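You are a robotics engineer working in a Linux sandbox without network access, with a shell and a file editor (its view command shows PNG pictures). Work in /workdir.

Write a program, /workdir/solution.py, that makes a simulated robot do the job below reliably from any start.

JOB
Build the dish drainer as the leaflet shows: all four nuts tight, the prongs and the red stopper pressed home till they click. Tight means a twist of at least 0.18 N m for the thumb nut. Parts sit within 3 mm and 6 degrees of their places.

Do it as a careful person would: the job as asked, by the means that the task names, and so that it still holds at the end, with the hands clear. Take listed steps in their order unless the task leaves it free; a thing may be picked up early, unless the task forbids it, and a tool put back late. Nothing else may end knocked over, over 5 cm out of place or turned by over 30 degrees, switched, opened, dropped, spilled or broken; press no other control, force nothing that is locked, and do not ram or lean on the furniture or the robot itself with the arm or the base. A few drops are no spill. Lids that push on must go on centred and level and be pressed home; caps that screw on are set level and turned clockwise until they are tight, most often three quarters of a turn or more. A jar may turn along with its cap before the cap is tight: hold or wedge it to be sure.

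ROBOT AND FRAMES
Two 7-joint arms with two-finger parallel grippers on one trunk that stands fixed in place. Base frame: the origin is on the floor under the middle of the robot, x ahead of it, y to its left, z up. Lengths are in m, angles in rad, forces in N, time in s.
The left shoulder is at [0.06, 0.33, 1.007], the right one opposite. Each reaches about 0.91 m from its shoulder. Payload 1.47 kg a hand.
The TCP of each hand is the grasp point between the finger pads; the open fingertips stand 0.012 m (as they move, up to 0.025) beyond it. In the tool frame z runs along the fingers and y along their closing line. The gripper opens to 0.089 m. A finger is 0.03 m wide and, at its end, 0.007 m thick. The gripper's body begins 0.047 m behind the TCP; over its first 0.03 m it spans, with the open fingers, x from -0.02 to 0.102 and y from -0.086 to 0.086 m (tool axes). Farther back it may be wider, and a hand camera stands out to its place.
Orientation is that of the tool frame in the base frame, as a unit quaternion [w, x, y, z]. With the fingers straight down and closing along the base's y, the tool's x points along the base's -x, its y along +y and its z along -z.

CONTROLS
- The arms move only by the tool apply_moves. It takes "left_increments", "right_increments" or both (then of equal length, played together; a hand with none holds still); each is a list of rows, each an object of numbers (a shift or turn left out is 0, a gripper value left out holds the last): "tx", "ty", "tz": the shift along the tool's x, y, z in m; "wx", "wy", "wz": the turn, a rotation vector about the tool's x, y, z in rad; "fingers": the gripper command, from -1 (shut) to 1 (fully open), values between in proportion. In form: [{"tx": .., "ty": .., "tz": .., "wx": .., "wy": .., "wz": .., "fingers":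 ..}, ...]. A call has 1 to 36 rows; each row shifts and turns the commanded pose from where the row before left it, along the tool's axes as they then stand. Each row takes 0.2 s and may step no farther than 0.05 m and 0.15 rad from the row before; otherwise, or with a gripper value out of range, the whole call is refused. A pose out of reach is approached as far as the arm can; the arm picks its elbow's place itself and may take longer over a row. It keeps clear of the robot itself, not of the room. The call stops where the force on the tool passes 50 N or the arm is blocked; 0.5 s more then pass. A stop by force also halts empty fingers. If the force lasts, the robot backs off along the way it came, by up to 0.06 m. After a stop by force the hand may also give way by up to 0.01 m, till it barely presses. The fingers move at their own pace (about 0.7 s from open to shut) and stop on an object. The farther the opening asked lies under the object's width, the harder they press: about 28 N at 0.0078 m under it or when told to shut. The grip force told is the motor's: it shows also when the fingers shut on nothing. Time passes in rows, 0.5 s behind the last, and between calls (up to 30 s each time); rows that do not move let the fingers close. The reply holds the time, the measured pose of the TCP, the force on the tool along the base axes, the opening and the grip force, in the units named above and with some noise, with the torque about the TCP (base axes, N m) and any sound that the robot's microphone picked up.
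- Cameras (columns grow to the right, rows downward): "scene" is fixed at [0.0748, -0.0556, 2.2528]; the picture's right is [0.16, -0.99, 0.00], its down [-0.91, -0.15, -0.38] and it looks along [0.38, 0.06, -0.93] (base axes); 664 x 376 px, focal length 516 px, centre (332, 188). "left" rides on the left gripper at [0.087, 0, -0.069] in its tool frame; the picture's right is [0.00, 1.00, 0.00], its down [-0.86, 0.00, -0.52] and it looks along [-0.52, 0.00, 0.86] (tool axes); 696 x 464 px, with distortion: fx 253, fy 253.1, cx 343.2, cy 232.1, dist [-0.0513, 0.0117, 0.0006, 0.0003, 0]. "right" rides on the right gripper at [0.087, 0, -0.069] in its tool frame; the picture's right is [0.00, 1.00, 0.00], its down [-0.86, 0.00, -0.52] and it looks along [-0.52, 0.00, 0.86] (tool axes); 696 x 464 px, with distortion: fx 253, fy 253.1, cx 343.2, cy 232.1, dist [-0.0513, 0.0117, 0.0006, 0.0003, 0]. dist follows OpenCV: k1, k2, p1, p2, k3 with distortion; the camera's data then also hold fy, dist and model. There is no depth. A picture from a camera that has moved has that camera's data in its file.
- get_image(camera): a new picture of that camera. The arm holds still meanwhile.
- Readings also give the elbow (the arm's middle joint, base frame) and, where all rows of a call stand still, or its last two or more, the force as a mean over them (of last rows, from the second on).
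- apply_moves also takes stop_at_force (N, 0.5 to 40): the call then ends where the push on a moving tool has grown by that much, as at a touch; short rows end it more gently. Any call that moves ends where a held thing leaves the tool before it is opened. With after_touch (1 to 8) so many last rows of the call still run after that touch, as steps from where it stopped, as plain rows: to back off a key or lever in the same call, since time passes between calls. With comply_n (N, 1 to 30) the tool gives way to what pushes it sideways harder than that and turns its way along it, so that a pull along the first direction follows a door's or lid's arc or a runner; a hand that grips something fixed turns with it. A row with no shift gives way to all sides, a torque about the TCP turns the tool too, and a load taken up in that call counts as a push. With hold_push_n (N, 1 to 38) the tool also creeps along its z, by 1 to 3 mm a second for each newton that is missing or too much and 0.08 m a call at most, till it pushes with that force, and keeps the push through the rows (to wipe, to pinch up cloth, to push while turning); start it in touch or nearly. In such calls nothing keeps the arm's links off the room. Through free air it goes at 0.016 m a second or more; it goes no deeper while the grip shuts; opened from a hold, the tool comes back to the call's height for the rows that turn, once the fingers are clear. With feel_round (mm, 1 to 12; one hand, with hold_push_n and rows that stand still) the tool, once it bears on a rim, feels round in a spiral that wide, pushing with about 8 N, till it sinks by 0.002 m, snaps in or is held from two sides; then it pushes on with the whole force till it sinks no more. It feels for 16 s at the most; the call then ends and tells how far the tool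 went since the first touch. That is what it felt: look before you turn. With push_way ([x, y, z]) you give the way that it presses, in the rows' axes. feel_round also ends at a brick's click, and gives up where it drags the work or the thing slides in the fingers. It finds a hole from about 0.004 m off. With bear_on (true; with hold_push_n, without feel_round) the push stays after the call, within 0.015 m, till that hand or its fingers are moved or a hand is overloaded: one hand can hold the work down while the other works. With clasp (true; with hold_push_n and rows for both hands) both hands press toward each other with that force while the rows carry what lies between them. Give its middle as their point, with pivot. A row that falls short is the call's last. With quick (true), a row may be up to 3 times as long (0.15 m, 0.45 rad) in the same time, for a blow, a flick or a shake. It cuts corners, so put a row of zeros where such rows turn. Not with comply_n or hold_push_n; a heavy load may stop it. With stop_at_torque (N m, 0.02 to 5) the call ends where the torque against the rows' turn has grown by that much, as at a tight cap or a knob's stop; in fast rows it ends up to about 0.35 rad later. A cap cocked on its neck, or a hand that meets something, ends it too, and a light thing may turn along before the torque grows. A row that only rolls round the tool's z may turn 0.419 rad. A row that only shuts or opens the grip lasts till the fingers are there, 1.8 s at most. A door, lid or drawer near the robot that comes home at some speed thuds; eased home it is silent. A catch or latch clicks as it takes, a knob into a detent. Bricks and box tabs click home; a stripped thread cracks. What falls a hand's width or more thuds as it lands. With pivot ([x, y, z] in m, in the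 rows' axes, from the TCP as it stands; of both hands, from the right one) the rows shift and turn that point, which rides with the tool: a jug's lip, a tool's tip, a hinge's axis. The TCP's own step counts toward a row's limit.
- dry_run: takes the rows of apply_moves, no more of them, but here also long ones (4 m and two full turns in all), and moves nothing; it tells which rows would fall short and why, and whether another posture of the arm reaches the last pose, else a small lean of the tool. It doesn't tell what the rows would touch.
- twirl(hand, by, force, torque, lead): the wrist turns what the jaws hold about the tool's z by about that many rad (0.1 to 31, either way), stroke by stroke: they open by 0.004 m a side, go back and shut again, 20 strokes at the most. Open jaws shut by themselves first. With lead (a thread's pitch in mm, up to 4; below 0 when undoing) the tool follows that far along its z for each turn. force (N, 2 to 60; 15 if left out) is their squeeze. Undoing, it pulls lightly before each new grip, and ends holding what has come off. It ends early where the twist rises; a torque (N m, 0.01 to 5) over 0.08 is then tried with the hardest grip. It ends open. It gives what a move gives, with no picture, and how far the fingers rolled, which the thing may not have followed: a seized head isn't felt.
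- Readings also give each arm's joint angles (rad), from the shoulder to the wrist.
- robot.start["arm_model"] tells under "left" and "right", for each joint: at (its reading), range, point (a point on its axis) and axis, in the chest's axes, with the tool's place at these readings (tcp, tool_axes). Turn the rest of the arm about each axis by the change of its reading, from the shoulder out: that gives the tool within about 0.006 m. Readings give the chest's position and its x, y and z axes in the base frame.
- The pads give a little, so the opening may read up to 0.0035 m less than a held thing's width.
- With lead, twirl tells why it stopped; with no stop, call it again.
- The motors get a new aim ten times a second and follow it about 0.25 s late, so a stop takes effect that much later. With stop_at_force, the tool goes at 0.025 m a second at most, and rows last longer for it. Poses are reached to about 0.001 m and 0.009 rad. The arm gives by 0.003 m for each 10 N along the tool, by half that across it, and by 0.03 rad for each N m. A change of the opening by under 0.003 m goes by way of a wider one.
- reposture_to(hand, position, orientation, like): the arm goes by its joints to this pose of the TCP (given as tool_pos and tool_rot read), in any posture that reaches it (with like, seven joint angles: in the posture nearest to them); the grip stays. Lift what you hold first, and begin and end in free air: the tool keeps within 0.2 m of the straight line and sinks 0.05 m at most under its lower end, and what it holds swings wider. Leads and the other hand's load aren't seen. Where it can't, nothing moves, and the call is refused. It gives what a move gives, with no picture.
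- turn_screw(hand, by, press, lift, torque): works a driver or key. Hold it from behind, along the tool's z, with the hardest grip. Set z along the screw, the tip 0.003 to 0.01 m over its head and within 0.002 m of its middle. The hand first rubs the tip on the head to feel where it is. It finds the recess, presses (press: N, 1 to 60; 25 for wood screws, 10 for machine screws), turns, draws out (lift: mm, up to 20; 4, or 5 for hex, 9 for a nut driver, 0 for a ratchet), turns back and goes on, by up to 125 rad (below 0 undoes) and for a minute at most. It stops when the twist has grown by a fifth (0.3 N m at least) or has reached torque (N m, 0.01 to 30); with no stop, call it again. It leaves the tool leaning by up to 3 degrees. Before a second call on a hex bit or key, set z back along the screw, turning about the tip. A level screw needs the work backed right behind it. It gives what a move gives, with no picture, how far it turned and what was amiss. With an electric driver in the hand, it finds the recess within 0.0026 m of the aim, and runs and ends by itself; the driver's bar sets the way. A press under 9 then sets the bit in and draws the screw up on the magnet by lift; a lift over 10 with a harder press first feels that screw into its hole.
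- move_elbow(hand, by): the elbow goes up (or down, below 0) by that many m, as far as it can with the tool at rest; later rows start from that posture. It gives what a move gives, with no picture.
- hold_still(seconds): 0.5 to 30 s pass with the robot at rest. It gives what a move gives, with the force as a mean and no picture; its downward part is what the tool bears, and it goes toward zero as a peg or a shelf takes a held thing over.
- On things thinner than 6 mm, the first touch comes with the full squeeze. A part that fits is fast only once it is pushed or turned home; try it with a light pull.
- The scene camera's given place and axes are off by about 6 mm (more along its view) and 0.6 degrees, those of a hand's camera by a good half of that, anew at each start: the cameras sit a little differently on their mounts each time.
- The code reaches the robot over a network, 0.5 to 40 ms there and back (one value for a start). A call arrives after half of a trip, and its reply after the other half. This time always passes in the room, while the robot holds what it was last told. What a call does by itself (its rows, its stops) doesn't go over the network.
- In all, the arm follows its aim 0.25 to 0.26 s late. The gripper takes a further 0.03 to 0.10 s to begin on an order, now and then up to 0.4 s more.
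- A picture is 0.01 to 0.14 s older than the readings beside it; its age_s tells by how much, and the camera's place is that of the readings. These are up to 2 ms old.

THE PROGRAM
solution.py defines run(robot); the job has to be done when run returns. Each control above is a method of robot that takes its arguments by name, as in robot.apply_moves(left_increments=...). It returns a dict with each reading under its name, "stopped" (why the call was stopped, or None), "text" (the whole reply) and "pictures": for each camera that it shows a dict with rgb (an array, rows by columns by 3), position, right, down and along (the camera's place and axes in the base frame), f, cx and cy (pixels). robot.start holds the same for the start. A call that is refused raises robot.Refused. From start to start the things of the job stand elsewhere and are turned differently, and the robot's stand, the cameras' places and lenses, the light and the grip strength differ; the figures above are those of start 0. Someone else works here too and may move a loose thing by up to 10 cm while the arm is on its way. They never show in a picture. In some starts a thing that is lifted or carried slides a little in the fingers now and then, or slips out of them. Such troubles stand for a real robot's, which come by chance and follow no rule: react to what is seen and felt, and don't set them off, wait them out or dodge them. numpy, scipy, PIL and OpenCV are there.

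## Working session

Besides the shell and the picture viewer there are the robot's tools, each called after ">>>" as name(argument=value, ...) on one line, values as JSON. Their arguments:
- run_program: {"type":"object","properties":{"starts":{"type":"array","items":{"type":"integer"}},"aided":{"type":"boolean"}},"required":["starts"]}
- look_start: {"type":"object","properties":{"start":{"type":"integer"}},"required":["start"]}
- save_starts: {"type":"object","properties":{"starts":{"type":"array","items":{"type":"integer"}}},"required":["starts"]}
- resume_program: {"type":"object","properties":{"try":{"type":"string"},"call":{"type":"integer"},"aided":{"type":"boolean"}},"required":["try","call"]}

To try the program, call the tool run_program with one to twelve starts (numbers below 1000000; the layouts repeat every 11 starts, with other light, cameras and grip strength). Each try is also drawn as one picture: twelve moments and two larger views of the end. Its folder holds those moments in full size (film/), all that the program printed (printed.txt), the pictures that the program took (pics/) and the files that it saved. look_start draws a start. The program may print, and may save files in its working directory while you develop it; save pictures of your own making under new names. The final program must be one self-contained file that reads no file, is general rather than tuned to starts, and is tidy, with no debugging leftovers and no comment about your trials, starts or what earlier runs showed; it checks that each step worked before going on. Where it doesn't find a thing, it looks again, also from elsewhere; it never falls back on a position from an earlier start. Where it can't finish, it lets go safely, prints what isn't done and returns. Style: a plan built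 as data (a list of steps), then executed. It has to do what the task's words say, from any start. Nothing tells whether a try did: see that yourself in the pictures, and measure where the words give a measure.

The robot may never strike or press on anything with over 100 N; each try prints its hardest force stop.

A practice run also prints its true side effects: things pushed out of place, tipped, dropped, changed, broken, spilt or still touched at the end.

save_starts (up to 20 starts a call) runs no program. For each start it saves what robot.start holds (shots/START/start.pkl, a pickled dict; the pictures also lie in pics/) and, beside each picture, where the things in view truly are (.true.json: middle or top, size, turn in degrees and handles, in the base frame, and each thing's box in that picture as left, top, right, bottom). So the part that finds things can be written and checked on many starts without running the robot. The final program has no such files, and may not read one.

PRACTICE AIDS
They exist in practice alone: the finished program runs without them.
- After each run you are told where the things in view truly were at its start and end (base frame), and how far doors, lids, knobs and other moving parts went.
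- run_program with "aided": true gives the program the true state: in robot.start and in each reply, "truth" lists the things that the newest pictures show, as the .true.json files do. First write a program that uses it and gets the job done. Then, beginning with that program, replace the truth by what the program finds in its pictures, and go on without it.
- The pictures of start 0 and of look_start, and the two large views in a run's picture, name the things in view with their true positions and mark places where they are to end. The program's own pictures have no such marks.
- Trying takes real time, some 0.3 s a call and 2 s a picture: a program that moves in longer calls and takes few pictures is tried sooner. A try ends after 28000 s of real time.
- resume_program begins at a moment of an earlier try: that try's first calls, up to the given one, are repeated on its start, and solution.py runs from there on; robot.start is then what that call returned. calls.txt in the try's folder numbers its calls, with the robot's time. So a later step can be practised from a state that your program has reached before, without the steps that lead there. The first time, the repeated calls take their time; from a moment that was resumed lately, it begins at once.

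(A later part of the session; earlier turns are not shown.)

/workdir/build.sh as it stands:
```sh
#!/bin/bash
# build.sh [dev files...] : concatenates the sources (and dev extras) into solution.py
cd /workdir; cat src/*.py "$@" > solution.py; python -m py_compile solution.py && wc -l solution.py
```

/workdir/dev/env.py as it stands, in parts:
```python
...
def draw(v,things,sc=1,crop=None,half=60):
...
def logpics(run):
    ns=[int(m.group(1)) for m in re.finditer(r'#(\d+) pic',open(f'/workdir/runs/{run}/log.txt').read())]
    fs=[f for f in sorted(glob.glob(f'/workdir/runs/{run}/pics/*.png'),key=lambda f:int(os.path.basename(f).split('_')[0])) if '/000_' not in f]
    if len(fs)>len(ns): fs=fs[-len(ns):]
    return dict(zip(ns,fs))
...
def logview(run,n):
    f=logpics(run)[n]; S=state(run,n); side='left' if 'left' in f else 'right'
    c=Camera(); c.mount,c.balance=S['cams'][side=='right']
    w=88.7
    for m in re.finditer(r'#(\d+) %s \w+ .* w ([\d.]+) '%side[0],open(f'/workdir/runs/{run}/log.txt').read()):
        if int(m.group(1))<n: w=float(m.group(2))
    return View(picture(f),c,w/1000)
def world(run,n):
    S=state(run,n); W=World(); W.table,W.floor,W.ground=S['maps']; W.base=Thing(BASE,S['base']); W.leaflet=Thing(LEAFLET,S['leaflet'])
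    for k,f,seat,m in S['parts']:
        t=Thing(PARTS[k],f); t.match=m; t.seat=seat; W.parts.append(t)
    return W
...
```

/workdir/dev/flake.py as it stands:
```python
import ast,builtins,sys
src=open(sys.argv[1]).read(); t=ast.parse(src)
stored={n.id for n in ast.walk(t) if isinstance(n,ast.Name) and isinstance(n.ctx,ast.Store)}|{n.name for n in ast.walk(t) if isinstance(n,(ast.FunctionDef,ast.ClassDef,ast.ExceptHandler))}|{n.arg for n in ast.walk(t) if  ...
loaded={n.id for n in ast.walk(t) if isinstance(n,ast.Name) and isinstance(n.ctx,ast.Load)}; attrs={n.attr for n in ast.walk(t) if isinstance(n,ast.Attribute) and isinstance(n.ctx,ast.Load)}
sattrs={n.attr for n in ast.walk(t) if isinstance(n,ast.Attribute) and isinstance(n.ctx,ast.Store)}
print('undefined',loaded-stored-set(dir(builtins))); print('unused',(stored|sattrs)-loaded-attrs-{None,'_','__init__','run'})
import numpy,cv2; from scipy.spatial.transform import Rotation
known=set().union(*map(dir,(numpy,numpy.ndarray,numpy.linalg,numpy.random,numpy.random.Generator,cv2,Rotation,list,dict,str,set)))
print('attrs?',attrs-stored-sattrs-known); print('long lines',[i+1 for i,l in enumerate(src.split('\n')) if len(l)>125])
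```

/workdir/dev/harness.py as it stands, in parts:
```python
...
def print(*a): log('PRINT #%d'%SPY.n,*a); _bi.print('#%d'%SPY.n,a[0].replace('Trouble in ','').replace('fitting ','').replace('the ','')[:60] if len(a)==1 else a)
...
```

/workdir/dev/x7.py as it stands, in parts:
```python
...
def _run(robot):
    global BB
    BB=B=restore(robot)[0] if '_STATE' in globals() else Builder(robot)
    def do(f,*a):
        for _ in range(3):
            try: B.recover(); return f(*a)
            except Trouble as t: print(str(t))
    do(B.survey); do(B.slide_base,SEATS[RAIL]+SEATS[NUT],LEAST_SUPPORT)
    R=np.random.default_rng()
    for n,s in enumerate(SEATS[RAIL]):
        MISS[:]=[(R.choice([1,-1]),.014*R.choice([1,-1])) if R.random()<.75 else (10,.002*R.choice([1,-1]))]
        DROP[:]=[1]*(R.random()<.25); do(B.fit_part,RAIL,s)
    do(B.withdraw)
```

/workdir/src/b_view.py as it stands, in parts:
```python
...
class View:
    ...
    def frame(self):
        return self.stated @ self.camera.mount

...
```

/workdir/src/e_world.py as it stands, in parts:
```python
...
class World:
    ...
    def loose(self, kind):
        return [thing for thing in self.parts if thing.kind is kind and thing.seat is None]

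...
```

>>> run_program(starts=[231,229,223,228,222,227])

```text
start 231: the program ran to its end; ended at 282 s after 182 calls; force stops 0; side effects: none; picture: runs/033_start231/film.png
truly, at the start (base frame, m): drainer base middle [0.584, -0.036, 0.764], turned -177.0 degrees; beech rail middle [0.595, 0.25, 0.752], turned 0.0 degrees; beech rail middle [0.595, 0.305, 0.752], turned 0.0 degrees; plate hoop middle [0.67, -0.217, 0.791], turned -90.0 degrees; plate hoop middle [0.67, -0.254, 0.791], turned -90.0 degrees; plate hoop middle [0.67, -0.292, 0.791], turned -90.0 degrees; plate hoop middle [0.67, -0.33, 0.791], turned -90.0 degrees; plate hoop middle [0.67, -0.368, 0.791], turned -90.0 degrees; plate hoop middle [0.67, -0.406, 0.791], turned -90.0 degrees; cutlery cup middle [0.538, -0.287, 0.788], turned -19.0 degrees; cutlery cup middle [0.69, -0.469, 0.784], turned 4.0 degrees; thumb nut middle [0.575, 0.15, 0.748], turned -174.0 degrees; thumb nut middle [0.884, 0.334, 0.748], turned 58.0 degrees; thumb nut middle [0.513, 0.131, 0.748], turned -117.0 degrees; thumb nut middle [0.453, 0.158, 0.748], turned 57.0 degrees; glass prong middle [0.507, 0.532, 0.783], turned 154.0 degrees
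truly, at the end (base frame, m): drainer base middle [0.532, -0.033, 0.764], turned -176.0 degrees; beech rail middle [0.566, -0.003, 0.768], turned 4.0 degrees; beech rail middle [0.573, -0.112, 0.768], turned 4.0 degrees; plate hoop middle [0.67, -0.217, 0.791], turned -90.0 degrees; plate hoop middle [0.67, -0.254, 0.791], turned -90.0 degrees; plate hoop middle [0.67, -0.292, 0.791], turned -90.0 degrees; plate hoop middle [0.67, -0.33, 0.791], turned -90.0 degrees; plate hoop middle [0.67, -0.368, 0.791], turned -90.0 degrees; plate hoop middle [0.67, -0.406, 0.791], turned -90.0 degrees; cutlery cup middle [0.538, -0.287, 0.788], turned -19.0 degrees; cutlery cup middle [0.69, -0.469, 0.784], turned 4.0 degrees; thumb nut middle [0.575, 0.15, 0.748], turned -174.0 degrees; thumb nut middle [0.884, 0.334, 0.748], turned 58.0 degrees; thumb nut middle [0.513, 0.131, 0.748], turned -117.0 degrees; thumb nut middle [0.453, 0.158, 0.748], turned 57.0 degrees; glass prong middle [0.507, 0.532, 0.783], turned 154.0 degrees

start 229: the program ran to its end; ended at 392 s after 245 calls; force stops 0; side effects: none; picture: runs/033_start229/film.png
truly, at the start (base frame, m): drainer base middle [0.678, 0.055, 0.764], turned -87.0 degrees; beech rail middle [0.645, 0.3, 0.752], turned 0.0 degrees; beech rail middle [0.645, 0.355, 0.752], turned 0.0 degrees; plate hoop middle [0.724, -0.181, 0.791], turned -91.0 degrees; plate hoop middle [0.723, -0.219, 0.791], turned -91.0 degrees; plate hoop middle [0.723, -0.257, 0.791], turned -91.0 degrees; plate hoop middle [0.723, -0.295, 0.791], turned -91.0 degrees; plate hoop middle [0.722, -0.333, 0.791], turned -91.0 degrees; plate hoop middle [0.722, -0.371, 0.791], turned -91.0 degrees; cutlery cup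 middle [0.491, -0.004, 0.784], turned 14.0 degrees; cutlery cup middle [0.605, -0.222, 0.788], turned -50.0 degrees; thumb nut middle [0.497, 0.114, 0.748], turned -5.0 degrees; thumb nut middle [0.501, 0.215, 0.748], turned 97.0 degrees; thumb nut middle [0.459, 0.421, 0.748], turned -38.0 degrees; thumb nut middle [0.675, 0.438, 0.752], turned -81.0 degrees; glass prong middle [0.517, 0.569, 0.783], turned -74.0 degrees
truly, at the end (base frame, m): drainer base middle [0.596, 0.057, 0.764], turned -87.0 degrees; beech rail middle [0.565, 0.092, 0.768], turned -87.0 degrees; beech rail middle [0.676, 0.099, 0.768], turned -87.0 degrees; plate hoop middle [0.724, -0.181, 0.791], turned -91.0 degrees; plate hoop middle [0.723, -0.219, 0.791], turned -91.0 degrees; plate hoop middle [0.723, -0.257, 0.791], turned -91.0 degrees; plate hoop middle [0.723, -0.295, 0.791], turned -91.0 degrees; plate hoop middle [0.722, -0.333, 0.791], turned -91.0 degrees; plate hoop middle [0.722, -0.371, 0.791], turned -91.0 degrees; cutlery cup middle [0.551, -0.28, 0.788], turned -3.0 degrees; cutlery cup middle [0.605, -0.222, 0.788], turned -50.0 degrees; thumb nut middle [0.55, 0.421, 0.752], turned 36.0 degrees; thumb nut middle [0.61, 0.421, 0.752], turned 127.0 degrees; thumb nut middle [0.459, 0.421, 0.748], turned -38.0 degrees; thumb nut middle [0.675, 0.438, 0.752], turned -81.0 degrees; glass prong middle [0.517, 0.569, 0.783], turned -74.0 degrees

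start 223: the program ran to its end; ended at 266 s after 168 calls; force stops 0; side effects: none; picture: runs/033_start223/film.png
truly, at the start (base frame, m): drainer base middle [0.484, -0.002, 0.764], turned 6.0 degrees; beech rail middle [0.495, 0.2, 0.752], turned 0.0 degrees; beech rail middle [0.495, 0.255, 0.752], turned 0.0 degrees; plate hoop middle [0.59, -0.26, 0.791], turned -93.0 degrees; plate hoop middle [0.588, -0.298, 0.791], turned -93.0 degrees; plate hoop middle [0.586, -0.336, 0.791], turned -93.0 degrees; plate hoop middle [0.585, -0.374, 0.791], turned -93.0 degrees; plate hoop middle [0.583, -0.412, 0.791], turned -93.0 degrees; plate hoop middle [0.581, -0.45, 0.791], turned -93.0 degrees; cutlery cup middle [0.475, -0.344, 0.788], turned 178.0 degrees; cutlery cup middle [0.548, -0.562, 0.784], turned 170.0 degrees; thumb nut middle [0.525, 0.473, 0.748], turned 13.0 degrees; thumb nut middle [0.663, 0.397, 0.748], turned 151.0 degrees; thumb nut middle [0.367, 0.312, 0.752], turned 84.0 degrees; thumb nut middle [0.501, 0.385, 0.752], turned -142.0 degrees; glass prong middle [0.628, 0.3, 0.787], turned 91.0 degrees
truly, at the end (base frame, m): drainer base middle [0.484, -0.001, 0.764], turned 6.0 degrees; beech rail middle [0.452, -0.032, 0.768], turned 6.0 degrees; beech rail middle [0.441, 0.077, 0.768], turned 6.0 degrees; plate hoop middle [0.59, -0.26, 0.791], turned -93.0 degrees; plate hoop middle [0.588, -0.298, 0.791], turned -93.0 degrees; plate hoop middle [0.586, -0.336, 0.791], turned -93.0 degrees; plate hoop middle [0.585, -0.374, 0.791], turned -93.0 degrees; plate hoop middle [0.583, -0.412, 0.791], turned -93.0 degrees; plate hoop middle [0.581, -0.45, 0.791], turned -93.0 degrees; cutlery cup middle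 [0.475, -0.344, 0.788], turned 178.0 degrees; cutlery cup middle [0.548, -0.562, 0.784], turned 170.0 degrees; thumb nut middle [0.663, 0.397, 0.748], turned 151.0 degrees; thumb nut middle [0.367, 0.312, 0.752], turned 84.0 degrees; thumb nut middle [0.501, 0.385, 0.752], turned -142.0 degrees; glass prong middle [0.628, 0.3, 0.787], turned 91.0 degrees; glass prong middle [0.776, 0.278, 0.783], turned -74.0 degrees

start 228: the program ran to its end; ended at 258 s after 167 calls; force stops 0; side effects: none; picture: runs/033_start228/film.png
truly, at the start (base frame, m): drainer base middle [0.593, 0.051, 0.764], turned -89.0 degrees; beech rail middle [0.545, 0.3, 0.752], turned 0.0 degrees; beech rail middle [0.545, 0.355, 0.752], turned 0.0 degrees; plate hoop middle [0.62, -0.166, 0.791], turned -90.0 degrees; plate hoop middle [0.62, -0.205, 0.791], turned -90.0 degrees; plate hoop middle [0.62, -0.243, 0.791], turned -90.0 degrees; plate hoop middle [0.62, -0.281, 0.791], turned -90.0 degrees; plate hoop middle [0.62, -0.318, 0.791], turned -90.0 degrees; plate hoop middle [0.62, -0.356, 0.791], turned -90.0 degrees; cutlery cup middle [0.398, 0.049, 0.784], turned -14.0 degrees; cutlery cup middle [0.584, -0.438, 0.784], turned -67.0 degrees; thumb nut middle [0.375, 0.33, 0.748], turned 71.0 degrees; thumb nut middle [0.504, 0.445, 0.752], turned -54.0 degrees; thumb nut middle [0.417, 0.161, 0.748], turned -75.0 degrees; thumb nut middle [0.596, 0.576, 0.748], turned 51.0 degrees; glass prong middle [0.569, 0.485, 0.787], turned -4.0 degrees
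truly, at the end (base frame, m): drainer base middle [0.594, 0.052, 0.764], turned -89.0 degrees; beech rail middle [0.566, 0.088, 0.768], turned -89.0 degrees; beech rail middle [0.675, 0.09, 0.768], turned -89.0 degrees; plate hoop middle [0.62, -0.166, 0.791], turned -90.0 degrees; plate hoop middle [0.62, -0.205, 0.791], turned -90.0 degrees; plate hoop middle [0.62, -0.243, 0.791], turned -90.0 degrees; plate hoop middle [0.62, -0.281, 0.791], turned -90.0 degrees; plate hoop middle [0.62, -0.318, 0.791], turned -90.0 degrees; plate hoop middle [0.62, -0.356, 0.791], turned -90.0 degrees; cutlery cup middle [0.398, 0.049, 0.784], turned -14.0 degrees; cutlery cup middle [0.584, -0.438, 0.784], turned -67.0 degrees; thumb nut middle [0.375, 0.33, 0.748], turned 71.0 degrees; thumb nut middle [0.504, 0.445, 0.752], turned -54.0 degrees; thumb nut middle [0.417, 0.161, 0.748], turned -75.0 degrees; thumb nut middle [0.596, 0.576, 0.748], turned 51.0 degrees; glass prong middle [0.569, 0.485, 0.787], turned -4.0 degrees

start 222: the program ran to its end; ended at 273 s after 174 calls; force stops 0; side effects: none; picture: runs/033_start222/film.png
truly, at the start (base frame, m): drainer base middle [0.535, 0.057, 0.764], turned -93.0 degrees; beech rail middle [0.545, 0.3, 0.752], turned 0.0 degrees; beech rail middle [0.545, 0.355, 0.752], turned 0.0 degrees; plate hoop middle [0.62, -0.167, 0.791], turned -90.0 degrees; plate hoop middle [0.62, -0.205, 0.791], turned -90.0 degrees; plate hoop middle [0.62, -0.243, 0.791], turned -90.0 degrees; plate hoop middle [0.62, -0.281, 0.791], turned -90.0 degrees; plate hoop middle [0.62, -0.319, 0.791], turned -90.0 degrees; plate hoop middle [0.62, -0.357, 0.791], turned -90.0 degrees; cutlery cup middle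 [0.544, -0.461, 0.784], turned -151.0 degrees; cutlery cup middle [0.853, -0.269, 0.784], turned -172.0 degrees; thumb nut middle [0.467, 0.468, 0.752], turned 51.0 degrees; thumb nut middle [0.738, 0.289, 0.748], turned -149.0 degrees; thumb nut middle [0.804, 0.437, 0.748], turned -145.0 degrees; thumb nut middle [0.518, 0.491, 0.752], turned 72.0 degrees; glass prong middle [0.369, 0.266, 0.783], turned 130.0 degrees
truly, at the end (base frame, m): drainer base middle [0.535, 0.057, 0.764], turned -93.0 degrees; beech rail middle [0.509, 0.094, 0.768], turned -93.0 degrees; beech rail middle [0.618, 0.088, 0.768], turned -93.0 degrees; plate hoop middle [0.62, -0.167, 0.791], turned -90.0 degrees; plate hoop middle [0.62, -0.205, 0.791], turned -90.0 degrees; plate hoop middle [0.62, -0.243, 0.791], turned -90.0 degrees; plate hoop middle [0.62, -0.281, 0.791], turned -90.0 degrees; plate hoop middle [0.62, -0.319, 0.791], turned -90.0 degrees; plate hoop middle [0.62, -0.357, 0.791], turned -90.0 degrees; cutlery cup middle [0.544, -0.461, 0.784], turned -151.0 degrees; cutlery cup middle [0.853, -0.269, 0.784], turned -172.0 degrees; thumb nut middle [0.467, 0.468, 0.752], turned 51.0 degrees; thumb nut middle [0.738, 0.289, 0.748], turned -149.0 degrees; thumb nut middle [0.804, 0.437, 0.748], turned -145.0 degrees; thumb nut middle [0.518, 0.491, 0.752], turned 72.0 degrees; glass prong middle [0.369, 0.266, 0.783], turned 130.0 degrees

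start 227: the program ran to its end; ended at 269 s after 175 calls; force stops 0; side effects: none; picture: runs/033_start227/film.png
truly, at the start (base frame, m): drainer base middle [0.448, 0.062, 0.764], turned -89.0 degrees; beech rail middle [0.395, 0.3, 0.752], turned 0.0 degrees; beech rail middle [0.395, 0.355, 0.752], turned 0.0 degrees; plate hoop middle [0.47, -0.166, 0.791], turned -90.0 degrees; plate hoop middle [0.47, -0.205, 0.791], turned -90.0 degrees; plate hoop middle [0.47, -0.243, 0.791], turned -90.0 degrees; plate hoop middle [0.47, -0.281, 0.791], turned -90.0 degrees; plate hoop middle [0.47, -0.318, 0.791], turned -90.0 degrees; plate hoop middle [0.47, -0.356, 0.791], turned -90.0 degrees; cutlery cup middle [0.529, -0.443, 0.784], turned 177.0 degrees; cutlery cup middle [0.352, -0.269, 0.788], turned -169.0 degrees; thumb nut middle [0.363, 0.413, 0.752], turned -44.0 degrees; thumb nut middle [0.675, 0.434, 0.748], turned 108.0 degrees; thumb nut middle [0.21, 0.205, 0.748], turned -88.0 degrees; thumb nut middle [0.265, 0.582, 0.748], turned -57.0 degrees; glass prong middle [0.219, 0.353, 0.783], turned -17.0 degrees
truly, at the end (base frame, m): drainer base middle [0.449, 0.062, 0.764], turned -89.0 degrees; beech rail middle [0.421, 0.097, 0.768], turned -89.0 degrees; beech rail middle [0.531, 0.1, 0.768], turned -89.0 degrees; plate hoop middle [0.47, -0.166, 0.791], turned -90.0 degrees; plate hoop middle [0.47, -0.205, 0.791], turned -90.0 degrees; plate hoop middle [0.47, -0.243, 0.791], turned -90.0 degrees; plate hoop middle [0.47, -0.281, 0.791], turned -90.0 degrees; plate hoop middle [0.47, -0.318, 0.791], turned -90.0 degrees; plate hoop middle [0.47, -0.356, 0.791], turned -90.0 degrees; cutlery cup middle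 [0.529, -0.443, 0.784], turned 177.0 degrees; cutlery cup middle [0.352, -0.269, 0.788], turned -169.0 degrees; thumb nut middle [0.363, 0.413, 0.752], turned -44.0 degrees; thumb nut middle [0.675, 0.434, 0.748], turned 108.0 degrees; thumb nut middle [0.21, 0.205, 0.748], turned -88.0 degrees; thumb nut middle [0.265, 0.582, 0.748], turned -57.0 degrees; glass prong middle [0.219, 0.353, 0.783], turned -17.0 degrees
```

```bash
cd /workdir; ./build.sh; for r in runs/033_*; do echo $r; grep "MISS\|ROCK\|PRINT\|take ('rail\|seated.*True\|^real\|REFU" $r/log.txt | sed -e 's/ j \[[^]]*\]//' -e 's/array([^)]*), //' | cut -c1-250 | awk '/seated/{if(s)next; s=1; print; next} {s=0; print}'; done
```

```text
1973 solution.py
runs/033_start222
> take ('rail', 'left', 'cost 1.1 lean 0.00')
MISS -1 0.014
ROCK [-145.7   81.9   31.4   73.6   85.    49.5] grip 28.5 base [-0.   0.6  0.5]
ROCK [-145.5   81.8   21.2   73.9   81.7   37.8] grip 27.8 base [ 0.2  0.3 -0. ]
ROCK [-145.8   81.8   19.9   74.2   81.7   20.5] grip 28.1 base [ 0.3  0.1 -0.5]
  seated rail True m0.83 [ 0.4 -0.2  0.3  2.4 -8.6  0.7]
> take ('rail', 'left', 'cost 1.9 lean -0.30')
MISS 10 -0.002
ROCK [-145.8  -25.9   48.8   74.2  -25.5   49.2] grip 27.9 base [0.2 0.1 1.3]
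ROCK [-146.2  -27.2   44.4   73.8  -24.5   49. ] grip 27.6 base [ 0.4 -0.1  0.2]
ROCK [-145.9  -27.5   27.5   74.   -28.    32.7] grip 28.0 base [ 0.5 -0.4 -1.7]
ROCK [-145.9  -27.2   19.9   74.1  -27.8   20.3] grip 27.7 base [-0.4 -0.1 -1.2]
  seated rail True m0.99 [ 0.7  0.3  0.2 -0.8 -3.5 -3. ]
real 521.3400642871857
runs/033_start223
> take ('rail', 'left', 'cost 1.1 lean 0.00')
MISS 1 -0.014
ROCK [-146.1   85.    49.5   73.2   81.4   32.3] grip 27.5 base [ 0.5 -0.1  1.4]
ROCK [-146.7   81.3   36.1   72.8   81.3   21. ] grip 28.5 base [ 0.5 -0.3  2.6]
ROCK [-146.1   81.7   20.4   73.9   82.    20.4] grip 28.2 base [ 0.3 -0.1  2.2]
  seated rail True m0.83 [ 0.4 -0.1  0.4  0.1  0.9 -1.8]
> take ('rail', 'left', 'cost 1.1 lean 0.00')
MISS 10 -0.002
ROCK [-144.9  -26.2   49.4   75.1  -26.9   49.7] grip 27.6 base [ 0.1 -0.7 -0.3]
ROCK [-145.3  -25.7   44.8   74.6  -24.5   49.7] grip 28.0 base [-0.1  1.1 -7.9]
ROCK [-145.5  -26.2   33.1   74.5  -27.3   36.8] grip 27.6 base [-0.1  1.  -8.2]
ROCK [-145.5  -27.1   20.4   74.5  -27.5   20.6] grip 27.9 base [-0.8  0.9 -8.5]
  seated rail True m0.85 [ 0.5  0.2  0.4  3.1 -0.1  0.7]
real 517.3476030826569
runs/033_start227
> take ('rail', 'left', 'cost 1.1 lean 0.00')
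MISS 10 -0.002
ROCK [-145.7   85.4   48.8   74.3   85.1   48.3] grip 27.3 base [-0.1  0.4  1.4]
ROCK [-145.3   84.4   43.1   74.7   86.    48.5] grip 27.8 base [ 0.8  0.5 -4.4]
ROCK [-145.5   84.2   23.3   74.4   82.9   29.7] grip 28.2 base [ 0.9  0.2 -6.2]
ROCK [-145.7   84.4   19.9   74.3   83.    19.6] grip 27.9 base [ 0.9  0.7 -6.7]
  seated rail True m0.87 [ 0.1  1.   0.3 -2.7 -5.1 -1.1]
> take ('rail', 'left', 'cost 1.1 lean 0.00')
MISS 1 -0.014
ROCK [-146.3  -25.6   49.1   72.9  -28.7   31.4] grip 27.9 base [-0.6 -0.   0.6]
ROCK [-146.1  -28.8   37.9   73.2  -28.4   20.8] grip 27.7 base [-0.7  0.3  1.4]
ROCK [-145.6  -28.8   20.1   74.4  -28.3   20.3] grip 28.3 base [-0.6 -0.   1.4]
  seated rail True m0.86 [ 0.6  0.3 -0.1  2.3 -3.5  2.1]
real 553.2236814498901
runs/033_start228
> take ('rail', 'left', 'cost 1.1 lean 0.00')
MISS -1 -0.014
ROCK [-144.8   81.8   31.5   74.5   78.9   49.2] grip 27.7 base [ 0.  -0.5 -0.8]
ROCK [-144.8   81.2   20.5   74.6   81.    36.7] grip 27.8 base [-0.1  0.3 -0.6]
ROCK [-145.9   81.1   19.7   74.1   80.9   20.1] grip 27.9 base [-0.2  0.1 -1. ]
  seated rail True m0.86 [ 0.  -0.3  0.4  4.2 -4.5 -0.3]
> take ('rail', 'left', 'cost 1.1 lean 0.00')
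MISS 1 -0.014
ROCK [-146.4  -23.5   49.3   73.6  -28.4   46. ] grip 27.7 base [-0.  0. -0.]
ROCK [-146.4  -28.1   26.3   73.6  -27.9   25.3] grip 28.1 base [ 0.5 -0.  -3.4]
ROCK [-146.3  -27.3   19.9   73.7  -28.    20.5] grip 27.9 base [ 0.5  0.  -3.3]
  seated rail True m0.85 [-0.1  0.3  0.1 -0.9 -5.9 -0.8]
real 531.700089931488
runs/033_start229
> take ('rail', 'left', 'cost 1.1 lean 0.00')
MISS 10 -0.002
ROCK [-146.1   83.3   48.9   73.9   85.2   49.2] grip 28.3 base [-0.   1.   1.1]
ROCK [-146.2   84.9   44.3   73.8   84.7   49.2] grip 28.1 base [ 0.9  2.  -3.3]
ROCK [-145.5   84.5   35.1   74.4   83.1   39.5] grip 27.6 base [ 0.8  1.  -6.3]
ROCK [-146.    84.9   20.5   74.    83.5   20.4] grip 27.8 base [ 1.1  1.3 -5.6]
  seated rail True m0.88 [-0.3  1.   0.1 -7.4  0.5 -1.6]
> take ('rail', 'left', 'cost 1.1 lean 0.00')
MISS -1 0.014
ROCK [-145.3  -27.2   31.8   74.   -24.6   49. ] grip 28.5 base [0.3 0.  0.3]
ROCK [-145.1  -28.4   22.4   74.3  -28.4   38.3] grip 28.0 base [ 0.3  0.5 -0.2]
ROCK [-146.3  -28.4   20.2   73.7  -28.5   20. ] grip 28.0 base [ 1.2 -0.1  1. ]
  seated rail True m0.86 [-0.4 -0.6  0.3  1.9 -1.8  0.9]
real 649.258603811264
runs/033_start231
> take ('rail', 'left', 'cost 1.4 lean 0.15')
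MISS -1 -0.014
ROCK [  73.3   82.3   40.8 -146.5   84.8   50.2] grip 21.7 base [-0.4 -0.2  0.2]
ROCK [  74.    82.1   20.1 -146.    82.7   20.2] grip 21.0 base [ 0.  -0.2  1.3]
  seated rail True m0.80 [-0.5  0.1  0.1  1.2  3.6  0.7]
> take ('rail', 'left', 'cost 1.0 lean 0.00')
MISS 1 -0.014
ROCK [  73.3  -30.8   48.9 -145.9  -27.    31.4] grip 20.7 base [ 0.  -0.2 -0.4]
ROCK [  73.5  -27.    35.6 -145.9  -26.7   20.5] grip 20.6 base [ 0.  -0.3 -0.6]
ROCK [  73.1  -26.9   20.1 -146.9  -26.9   20.1] grip 21.2 base [ 0.  -0.3 -0.4]
  seated rail True m0.86 [-0.7  0.8  0.1 -3.8 -0.1 -0.1]
real 547.6616098880768
```

```bash
cd /workdir; mkdir -p bak/c12; cp src/*.py bak/c12/; cp solution.py bak/solution_c12.py; sed -i 's/DROP\[:\]=\[1\]\*(R.random()<.25)/DROP[:]=[1]/' dev/x7.py; grep -n -B1 -A3 "DROP" dev/x7.py | head -30; ./build.sh dev/harness.py dev/r.py dev/x7.py
```

```text
16-_rub=Arm.rub
17:DROP=[]
18-def rub(s,*a):
19:    if DROP: DROP.pop(); BB.origin=None; raise Trouble('TEST let go')
20-    _rub(s,*a)
21-Arm.rub=rub
22-def _run(robot):
--
32-        MISS[:]=[(R.choice([1,-1]),.014*R.choice([1,-1])) if R.random()<.75 else (10,.002*R.choice([1,-1]))]
33:        DROP[:]=[1]; do(B.fit_part,RAIL,s)
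34-    do(B.withdraw)
2115 solution.py
```

>>> resume_program(try="031_start231", call=128)

```text
start 231: the program ran to its end; ended at 364 s after 113 calls; force stops 0; side effects: none; picture: runs/034_start231/film.png
truly, at the start (base frame, m): drainer base middle [0.584, -0.036, 0.764], turned -177.0 degrees; beech rail middle [0.595, 0.25, 0.752], turned 0.0 degrees; beech rail middle [0.595, 0.305, 0.752], turned 0.0 degrees; plate hoop middle [0.67, -0.217, 0.791], turned -90.0 degrees; plate hoop middle [0.67, -0.254, 0.791], turned -90.0 degrees; plate hoop middle [0.67, -0.292, 0.791], turned -90.0 degrees; plate hoop middle [0.67, -0.33, 0.791], turned -90.0 degrees; plate hoop middle [0.67, -0.368, 0.791], turned -90.0 degrees; plate hoop middle [0.67, -0.406, 0.791], turned -90.0 degrees; cutlery cup middle [0.538, -0.287, 0.788], turned -19.0 degrees; cutlery cup middle [0.69, -0.469, 0.784], turned 4.0 degrees; thumb nut middle [0.575, 0.15, 0.748], turned -174.0 degrees; thumb nut middle [0.884, 0.334, 0.748], turned 58.0 degrees; thumb nut middle [0.513, 0.131, 0.748], turned -117.0 degrees; thumb nut middle [0.453, 0.158, 0.748], turned 57.0 degrees; glass prong middle [0.507, 0.532, 0.783], turned 154.0 degrees
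truly, at the end (base frame, m): drainer base middle [0.531, -0.033, 0.764], turned -176.0 degrees; beech rail middle [0.595, 0.25, 0.752], turned 0.0 degrees; beech rail middle [0.57, -0.069, 0.758], turned 5.0 degrees; plate hoop middle [0.67, -0.217, 0.791], turned -90.0 degrees; plate hoop middle [0.67, -0.254, 0.791], turned -90.0 degrees; plate hoop middle [0.67, -0.292, 0.791], turned -90.0 degrees; plate hoop middle [0.67, -0.33, 0.791], turned -90.0 degrees; plate hoop middle [0.67, -0.368, 0.791], turned -90.0 degrees; plate hoop middle [0.67, -0.406, 0.791], turned -90.0 degrees; cutlery cup middle [0.538, -0.287, 0.788], turned -19.0 degrees; cutlery cup middle [0.69, -0.469, 0.784], turned 4.0 degrees; thumb nut middle [0.575, 0.15, 0.748], turned -174.0 degrees; thumb nut middle [0.884, 0.334, 0.748], turned 58.0 degrees; thumb nut middle [0.513, 0.131, 0.748], turned -117.0 degrees; thumb nut middle [0.453, 0.158, 0.748], turned 57.0 degrees; glass prong middle [0.507, 0.532, 0.783], turned 154.0 degrees
#180 TEST let go
#238 no hand can bring a rail to its place
#238 no hand can bring a rail to its place
#238 no hand can bring a rail to its place
#238 no hand can bring a rail to its place
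#238 no hand can bring a rail to its place
```

```bash
cd /workdir; ./build.sh; for r in runs/034_*; do echo $r; grep "MISS\|ROCK\|PRINT\|take ('rail\|seated.*True\|^real\|REFU" $r/log.txt | sed -e 's/ j \[[^]]*\]//' | cut -c1-250 | awk '/seated/{if(s)next; s=1; print; next} {s=0; print}'; done
```

```text
1973 solution.py
runs/034_start231
> take ('rail', 'left', array([594.6, 305.9, 744. ]), 'cost 1.4 lean 0.15')
MISS 10 -0.002
ROCK [  73.3   78.6   48.9 -146.7   79.7   48.4] grip 20.5 base [-0.1 -0.2  0.7]
PRINT #180 TEST let go
PRINT #238 no hand can bring a rail to its place
PRINT #238 no hand can bring a rail to its place
PRINT #238 no hand can bring a rail to its place
PRINT #238 no hand can bring a rail to its place
PRINT #238 no hand can bring a rail to its place
real 192.7409224510193
```

```bash
cd /workdir; grep "spot\|find_base" runs/034_start231/log.txt | cut -c1-200; ls runs/034_start231/s*.pkl; sed -n 1,56p src/g_plan.py; sed -n 104,125p src/g_plan.py; cd dev; cat > t46.py <<'E'
from env import *
run='034_start231'; W=world(run,9999); ns=sorted(logpics(run))[-13:]
for t in W.parts:
    if t.kind is RAIL: print(t.position*1000,Rotation.from_matrix(t.frame[:3,:3]).as_euler('xyz'),t.match)
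ims=[draw(logview(run,n),W.loose(RAIL)) for n in ns[::2][:6]]
cv2.imwrite('../tmp/a.png',np.vstack([np.hstack(ims[i:i+2]) for i in (0,2)])[...,::-1])
E
python t46.py
```

```text
  fit find_base base m0.94 [-1.3  0.4  0.   0.   0.  16.1] [530.7 -31.6 740. ]
  fit find_base base m0.56 [-1.2  0.4  0.   0.   0.  -3.2] [530.8 -31.6 740. ]
  fit find_base base m0.22 [ 1.1  0.1  0.   0.   0.  18.7] [ 613.1 -303.9  740. ]
  fit find_base base m0.28 [-2.3 -3.8  0.   0.   0.  34.4] [ 613.7 -303.8  740. ]
  spot rail [569.9 -69.  766. ] T179 s0.70 m0.72
  spot rail [569.2 -69.  766.1] T178 s0.73 m0.70
runs/034_start231/s0158.pkl
runs/034_start231/s0216.pkl
# ---------------------------------------------------------------------------- choosing grips and ways

CARRY_HEIGHT = TABLE + 0.125
RELEASE_GAP = 5 * MM
FLUTE = np.pi / 6
Carry = namedtuple("Carry", "cost arm thing grip opening target")


def lattice(corners, spacing):
    """Points on the faces of a block whose corners are ordered as box() orders them."""
    block = corners.reshape(2, 2, 2, 3)
    for axis in range(3):
        count = int(norm(np.diff(block, axis=axis)).max() / spacing) + 2
        block = np.linspace(block.take(0, axis), block.take(1, axis), count, axis=axis)
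    surface = np.ones(block.shape[:3], bool)
    surface[1:-1, 1:-1, 1:-1] = False
    return block[surface]


@lru_cache(maxsize=64)
def gripper_points(opening):
    """Points on the fingers, the gripper's body, the camera and the wrist, in tool axes."""
    fingers = finger_blocks(opening)
    body = [box((-38, 38), (-66, 66), (-150, -58)) * MM, box((38, 120), (-25, 25), (-110, -54)) * MM]
    return np.vstack([lattice(block, 4 * MM) for block in fingers[:4]]
                     + [lattice(block, 9 * MM) for block in fingers[4:] + body]
                     + [lattice(box((-50, 50), (-50, 50), (-300, -150)) * MM, 30 * MM)])


def raised(tool, points):
    """The tool's pose, lifted until these points on it pass over everything that stands on the table."""
    return shift(z=max(0.0, CARRY_HEIGHT - apply(tool, points)[:, 2].min())) @ tool


def backed_off(tool, height):
    """The tool's pose, lifted by height in the plane of the finger pads."""
    way = UP - tool[2, 1] * tool[:3, 1]
    return shift(*height * way / way[2]) @ tool


def best_turn(world, obstacles, arm, kind, frame, grip, opening):
    """Of the turns that leave a part at frame looking the same, the one that suits the grip best, and its cost."""
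    best, first = (np.inf, None), 0.0 if kind.period else np.arctan2(-frame[2, 0], frame[2, 1])
    swept = np.vstack([gripper_points(opening), gripper_points(kind.width + 4 * MM)])
    for turn in first + np.arange(0, 2 * np.pi - 0.01, kind.period or np.pi / 12):
        tool = frame @ spin(turn) @ grip
        high = shift(z=CARRY_HEIGHT - frame[2, 3]) @ tool
        from_above = tool[2, 2] < -0.3 and abs(tool[2, 1]) < (0.75 if kind is RAIL else 0.6)
        if from_above and arm.reaches(tool) and arm.reaches(high):
            room = world.room(obstacles, apply(tool, swept))
            cost = (np.inf, 8, 3, 1, 0.3, 0)[room] + max(arm.strain(tool), arm.strain(high))
            best = min(best, (cost, spin(turn)), key=lambda option: option[0])
    return best


def plan_carry(world, arms, thing, target, obstacles=None):
        lying = Thing(kind, pose(rotvec=(min(tilt_of(thing.frame), 0.76 if kind is RAIL else 1.6), 0, 0)))
        rest = shift(*-lying.middle[:2], -lying.bottom) @ lying.frame
        stages += [(place @ spin(yaw) @ rest, None if kind is RAIL else place)
                   for place in places[:12] for yaw in np.arange(0, 6, kind.period or np.pi / 4)]
    options = []
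    for place, goal in stages:
        first = plan_carry(world, arms, thing, place, obstacles)
        second = first and (first if goal is None else plan_carry(world, arms, Thing(kind, place), goal, obstacles))
        if second:
            options.append((first.cost + second.cost, first))
            if options[-1][0] < 8 or len(options) == 12:
                break
    return min(options, key=lambda option: option[0], default=(0, None))[1]


def plan_strokes(world, arm, nut):
    """The longest stroke, in whole flutes, through which the arm can turn a nut: where it starts, and its size."""
    obstacles, points = world.obstacles([nut]), gripper_points(NUT.width + 2 * RELEASE_GAP)
    centre = nut.position + (4.5 * MM + fingertip(NUT.width)) * UP
    best, run = (0.0, 0), 0
    for yaw in arm.bearing(tool_pose(centre, 0)) + FLUTE * np.arange(-4.5, 5):
        tool = tool_pose(centre, yaw)
[594.67 251.05 744.  ] [ 0.  0. -0.] 0.9603835329616248
[569.93 -68.96 766.05] [-3.13  0.    0.08] 0.7170004479854757
```

View /workdir/tmp/a.png

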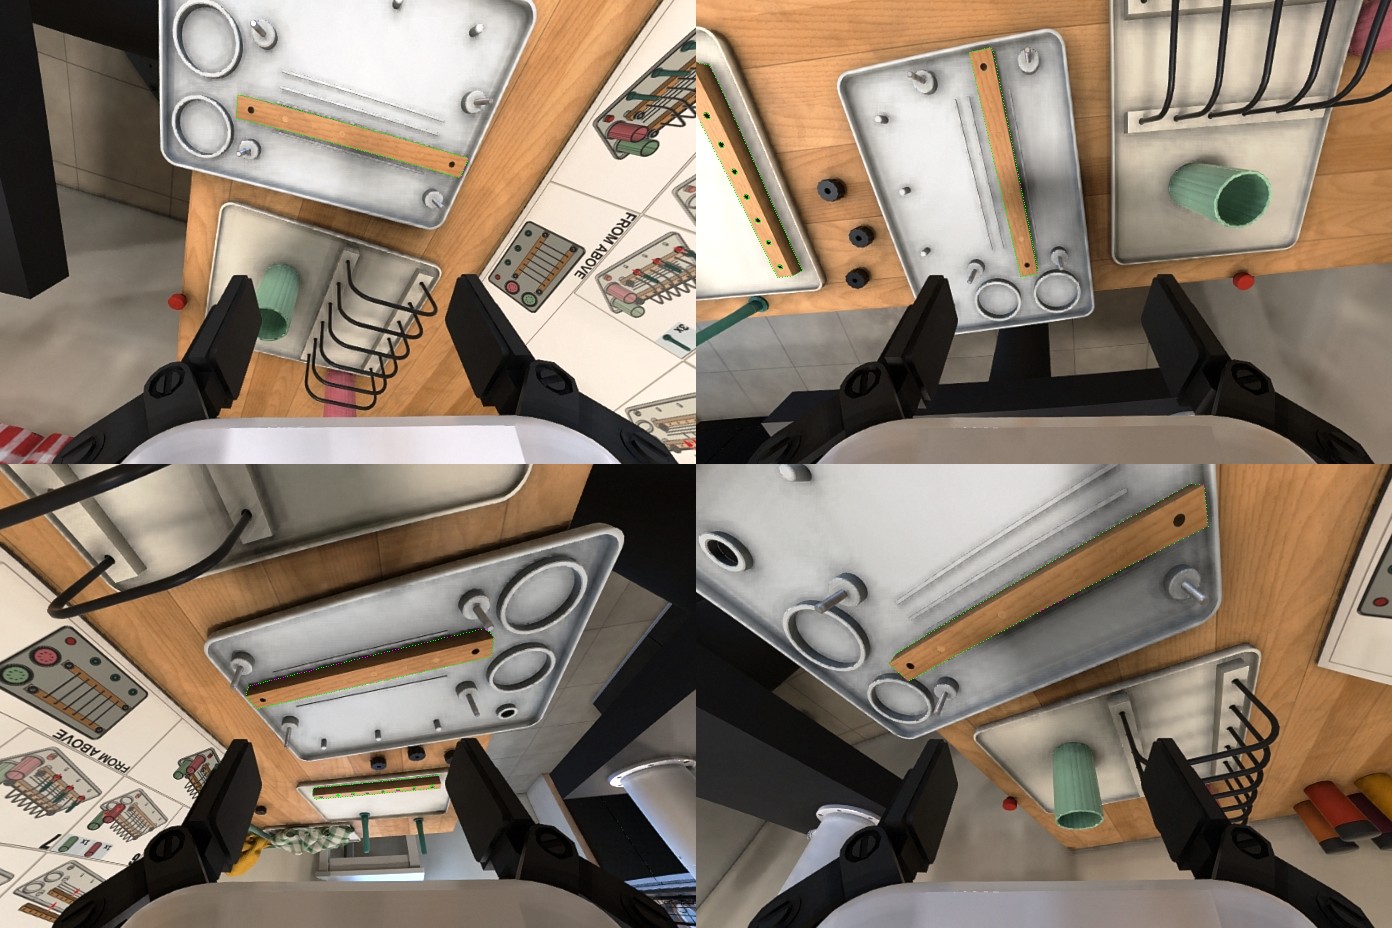

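```bash
cd /workdir; for r in runs/01[4-9]_* runs/02[0-9]_*; do grep -H "slip\|slid" $r/printed.txt 2>/dev/null; done | sed -e 's/runs.//' -e 's/.printed.txt//' -e 's/Trouble in fitting//' | cut -c1-100; ls -d runs/01[4-9]_* runs/02[0-9]_* | wc -l
```

```text
017_start155:#349 fitting nut 3 of 4: the nut slid in the fingers
017_start155:#476 fitting nut 4 of 4: the nut slid in the fingers
017_start157:#139 fitting nut 1 of 4: the nut slid in the fingers
017_start157:#180 fitting nut 1 of 4: the nut slid in the fingers
017_start157:#222 fitting nut 1 of 4: the nut slid in the fingers
017_start157:#264 fitting nut 1 of 4: the nut slid in the fingers
017_start157:#324 fitting nut 1 of 4: the nut slid in the fingers
017_start157:#366 fitting nut 1 of 4: the nut slid in the fingers
017_start157:#442 fitting nut 1 of 4: the nut slid in the fingers
017_start158:#796 fitting stopper 1 of 1: the stopper slid in the fingers
017_start160:#457 fitting nut 4 of 4: the nut slid in the fingers
017_start161:#132 fitting nut 1 of 4: the nut slid in the fingers
017_start163:#1557 fitting stopper 1 of 1: the stopper slid in the fingers
017_start163:#1677 fitting stopper 1 of 1: the stopper slid in the fingers
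017_start163:#1808 fitting stopper 1 of 1: the stopper slid in the fingers
017_start164:#712 fitting nut 3 of 4: the nut slid in the fingers
018_start176:#138 rail 1 of 2: rail slipped out of fingers
018_start178:#210 nut 2 of 4: nut slid in fingers
018_start180:#394 nut 3 of 4: nut slid in fingers
018_start181:#81 rail 1 of 2: rail slipped out of fingers
019_start188:#307 nut 2 of 4: load slipped out of fingers
019_start191:#387 nut 3 of 4: nut slid in fingers
019_start193:#403 nut 3 of 4: nut slid in fingers
019_start193:#448 nut 3 of 4: nut slid in fingers
019_start198:#429 nut 4 of 4: nut slid in fingers
020_start195:#140 rail 2 of 2: load slipped out of fingers
024_start213: nut 4 of 4: the nut slid in the fingers
024_start219: nut 3 of 4: the nut slid in the fingers
027_start220:#690 sliding base back from table's edge: base didn't follow hand
027_start220:#704 sliding base back from table's edge: base didn't follow hand
027_start220:#718 sliding base back from table's edge: base didn't follow hand
027_start220:#729 sliding base back from table's edge: base didn't follow hand
027_start220:#740 sliding base back from table's edge: base didn't follow hand
027_start220:#751 sliding base back from table's edge: base didn't follow hand
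027_start220:#762 sliding base back from table's edge: base didn't follow hand
027_start220:#773 sliding base back from table's edge: base didn't follow hand
027_start220:#775 Not done: sliding base back from table's edge, hoop 1 of 6, 
028_start220:#130 load slipped out of fingers
029_start226: nut 4 of 4: the load slipped out of the fingers
88
```

```bash
cd /workdir; ./build.sh; python dev/flake.py solution.py; wc -l solution.py; cmp solution.py bak/solution_c12.py && echo same; ls runs | tail -20
```

```text
1973 solution.py
undefined set()
unused set()
attrs? {'reposture_to', 'arguments', 'label', 'apply_moves', 'get_image', 'Refused'}
long lines []
1973 solution.py
same
029_start226
029_start227
029_start228
029_start229
029_start230
029_start231
029_start242
030_start231
031_start223
031_start228
031_start229
031_start231
032_start231
033_start222
033_start223
033_start227
033_start228
033_start229
033_start231
034_start231
```

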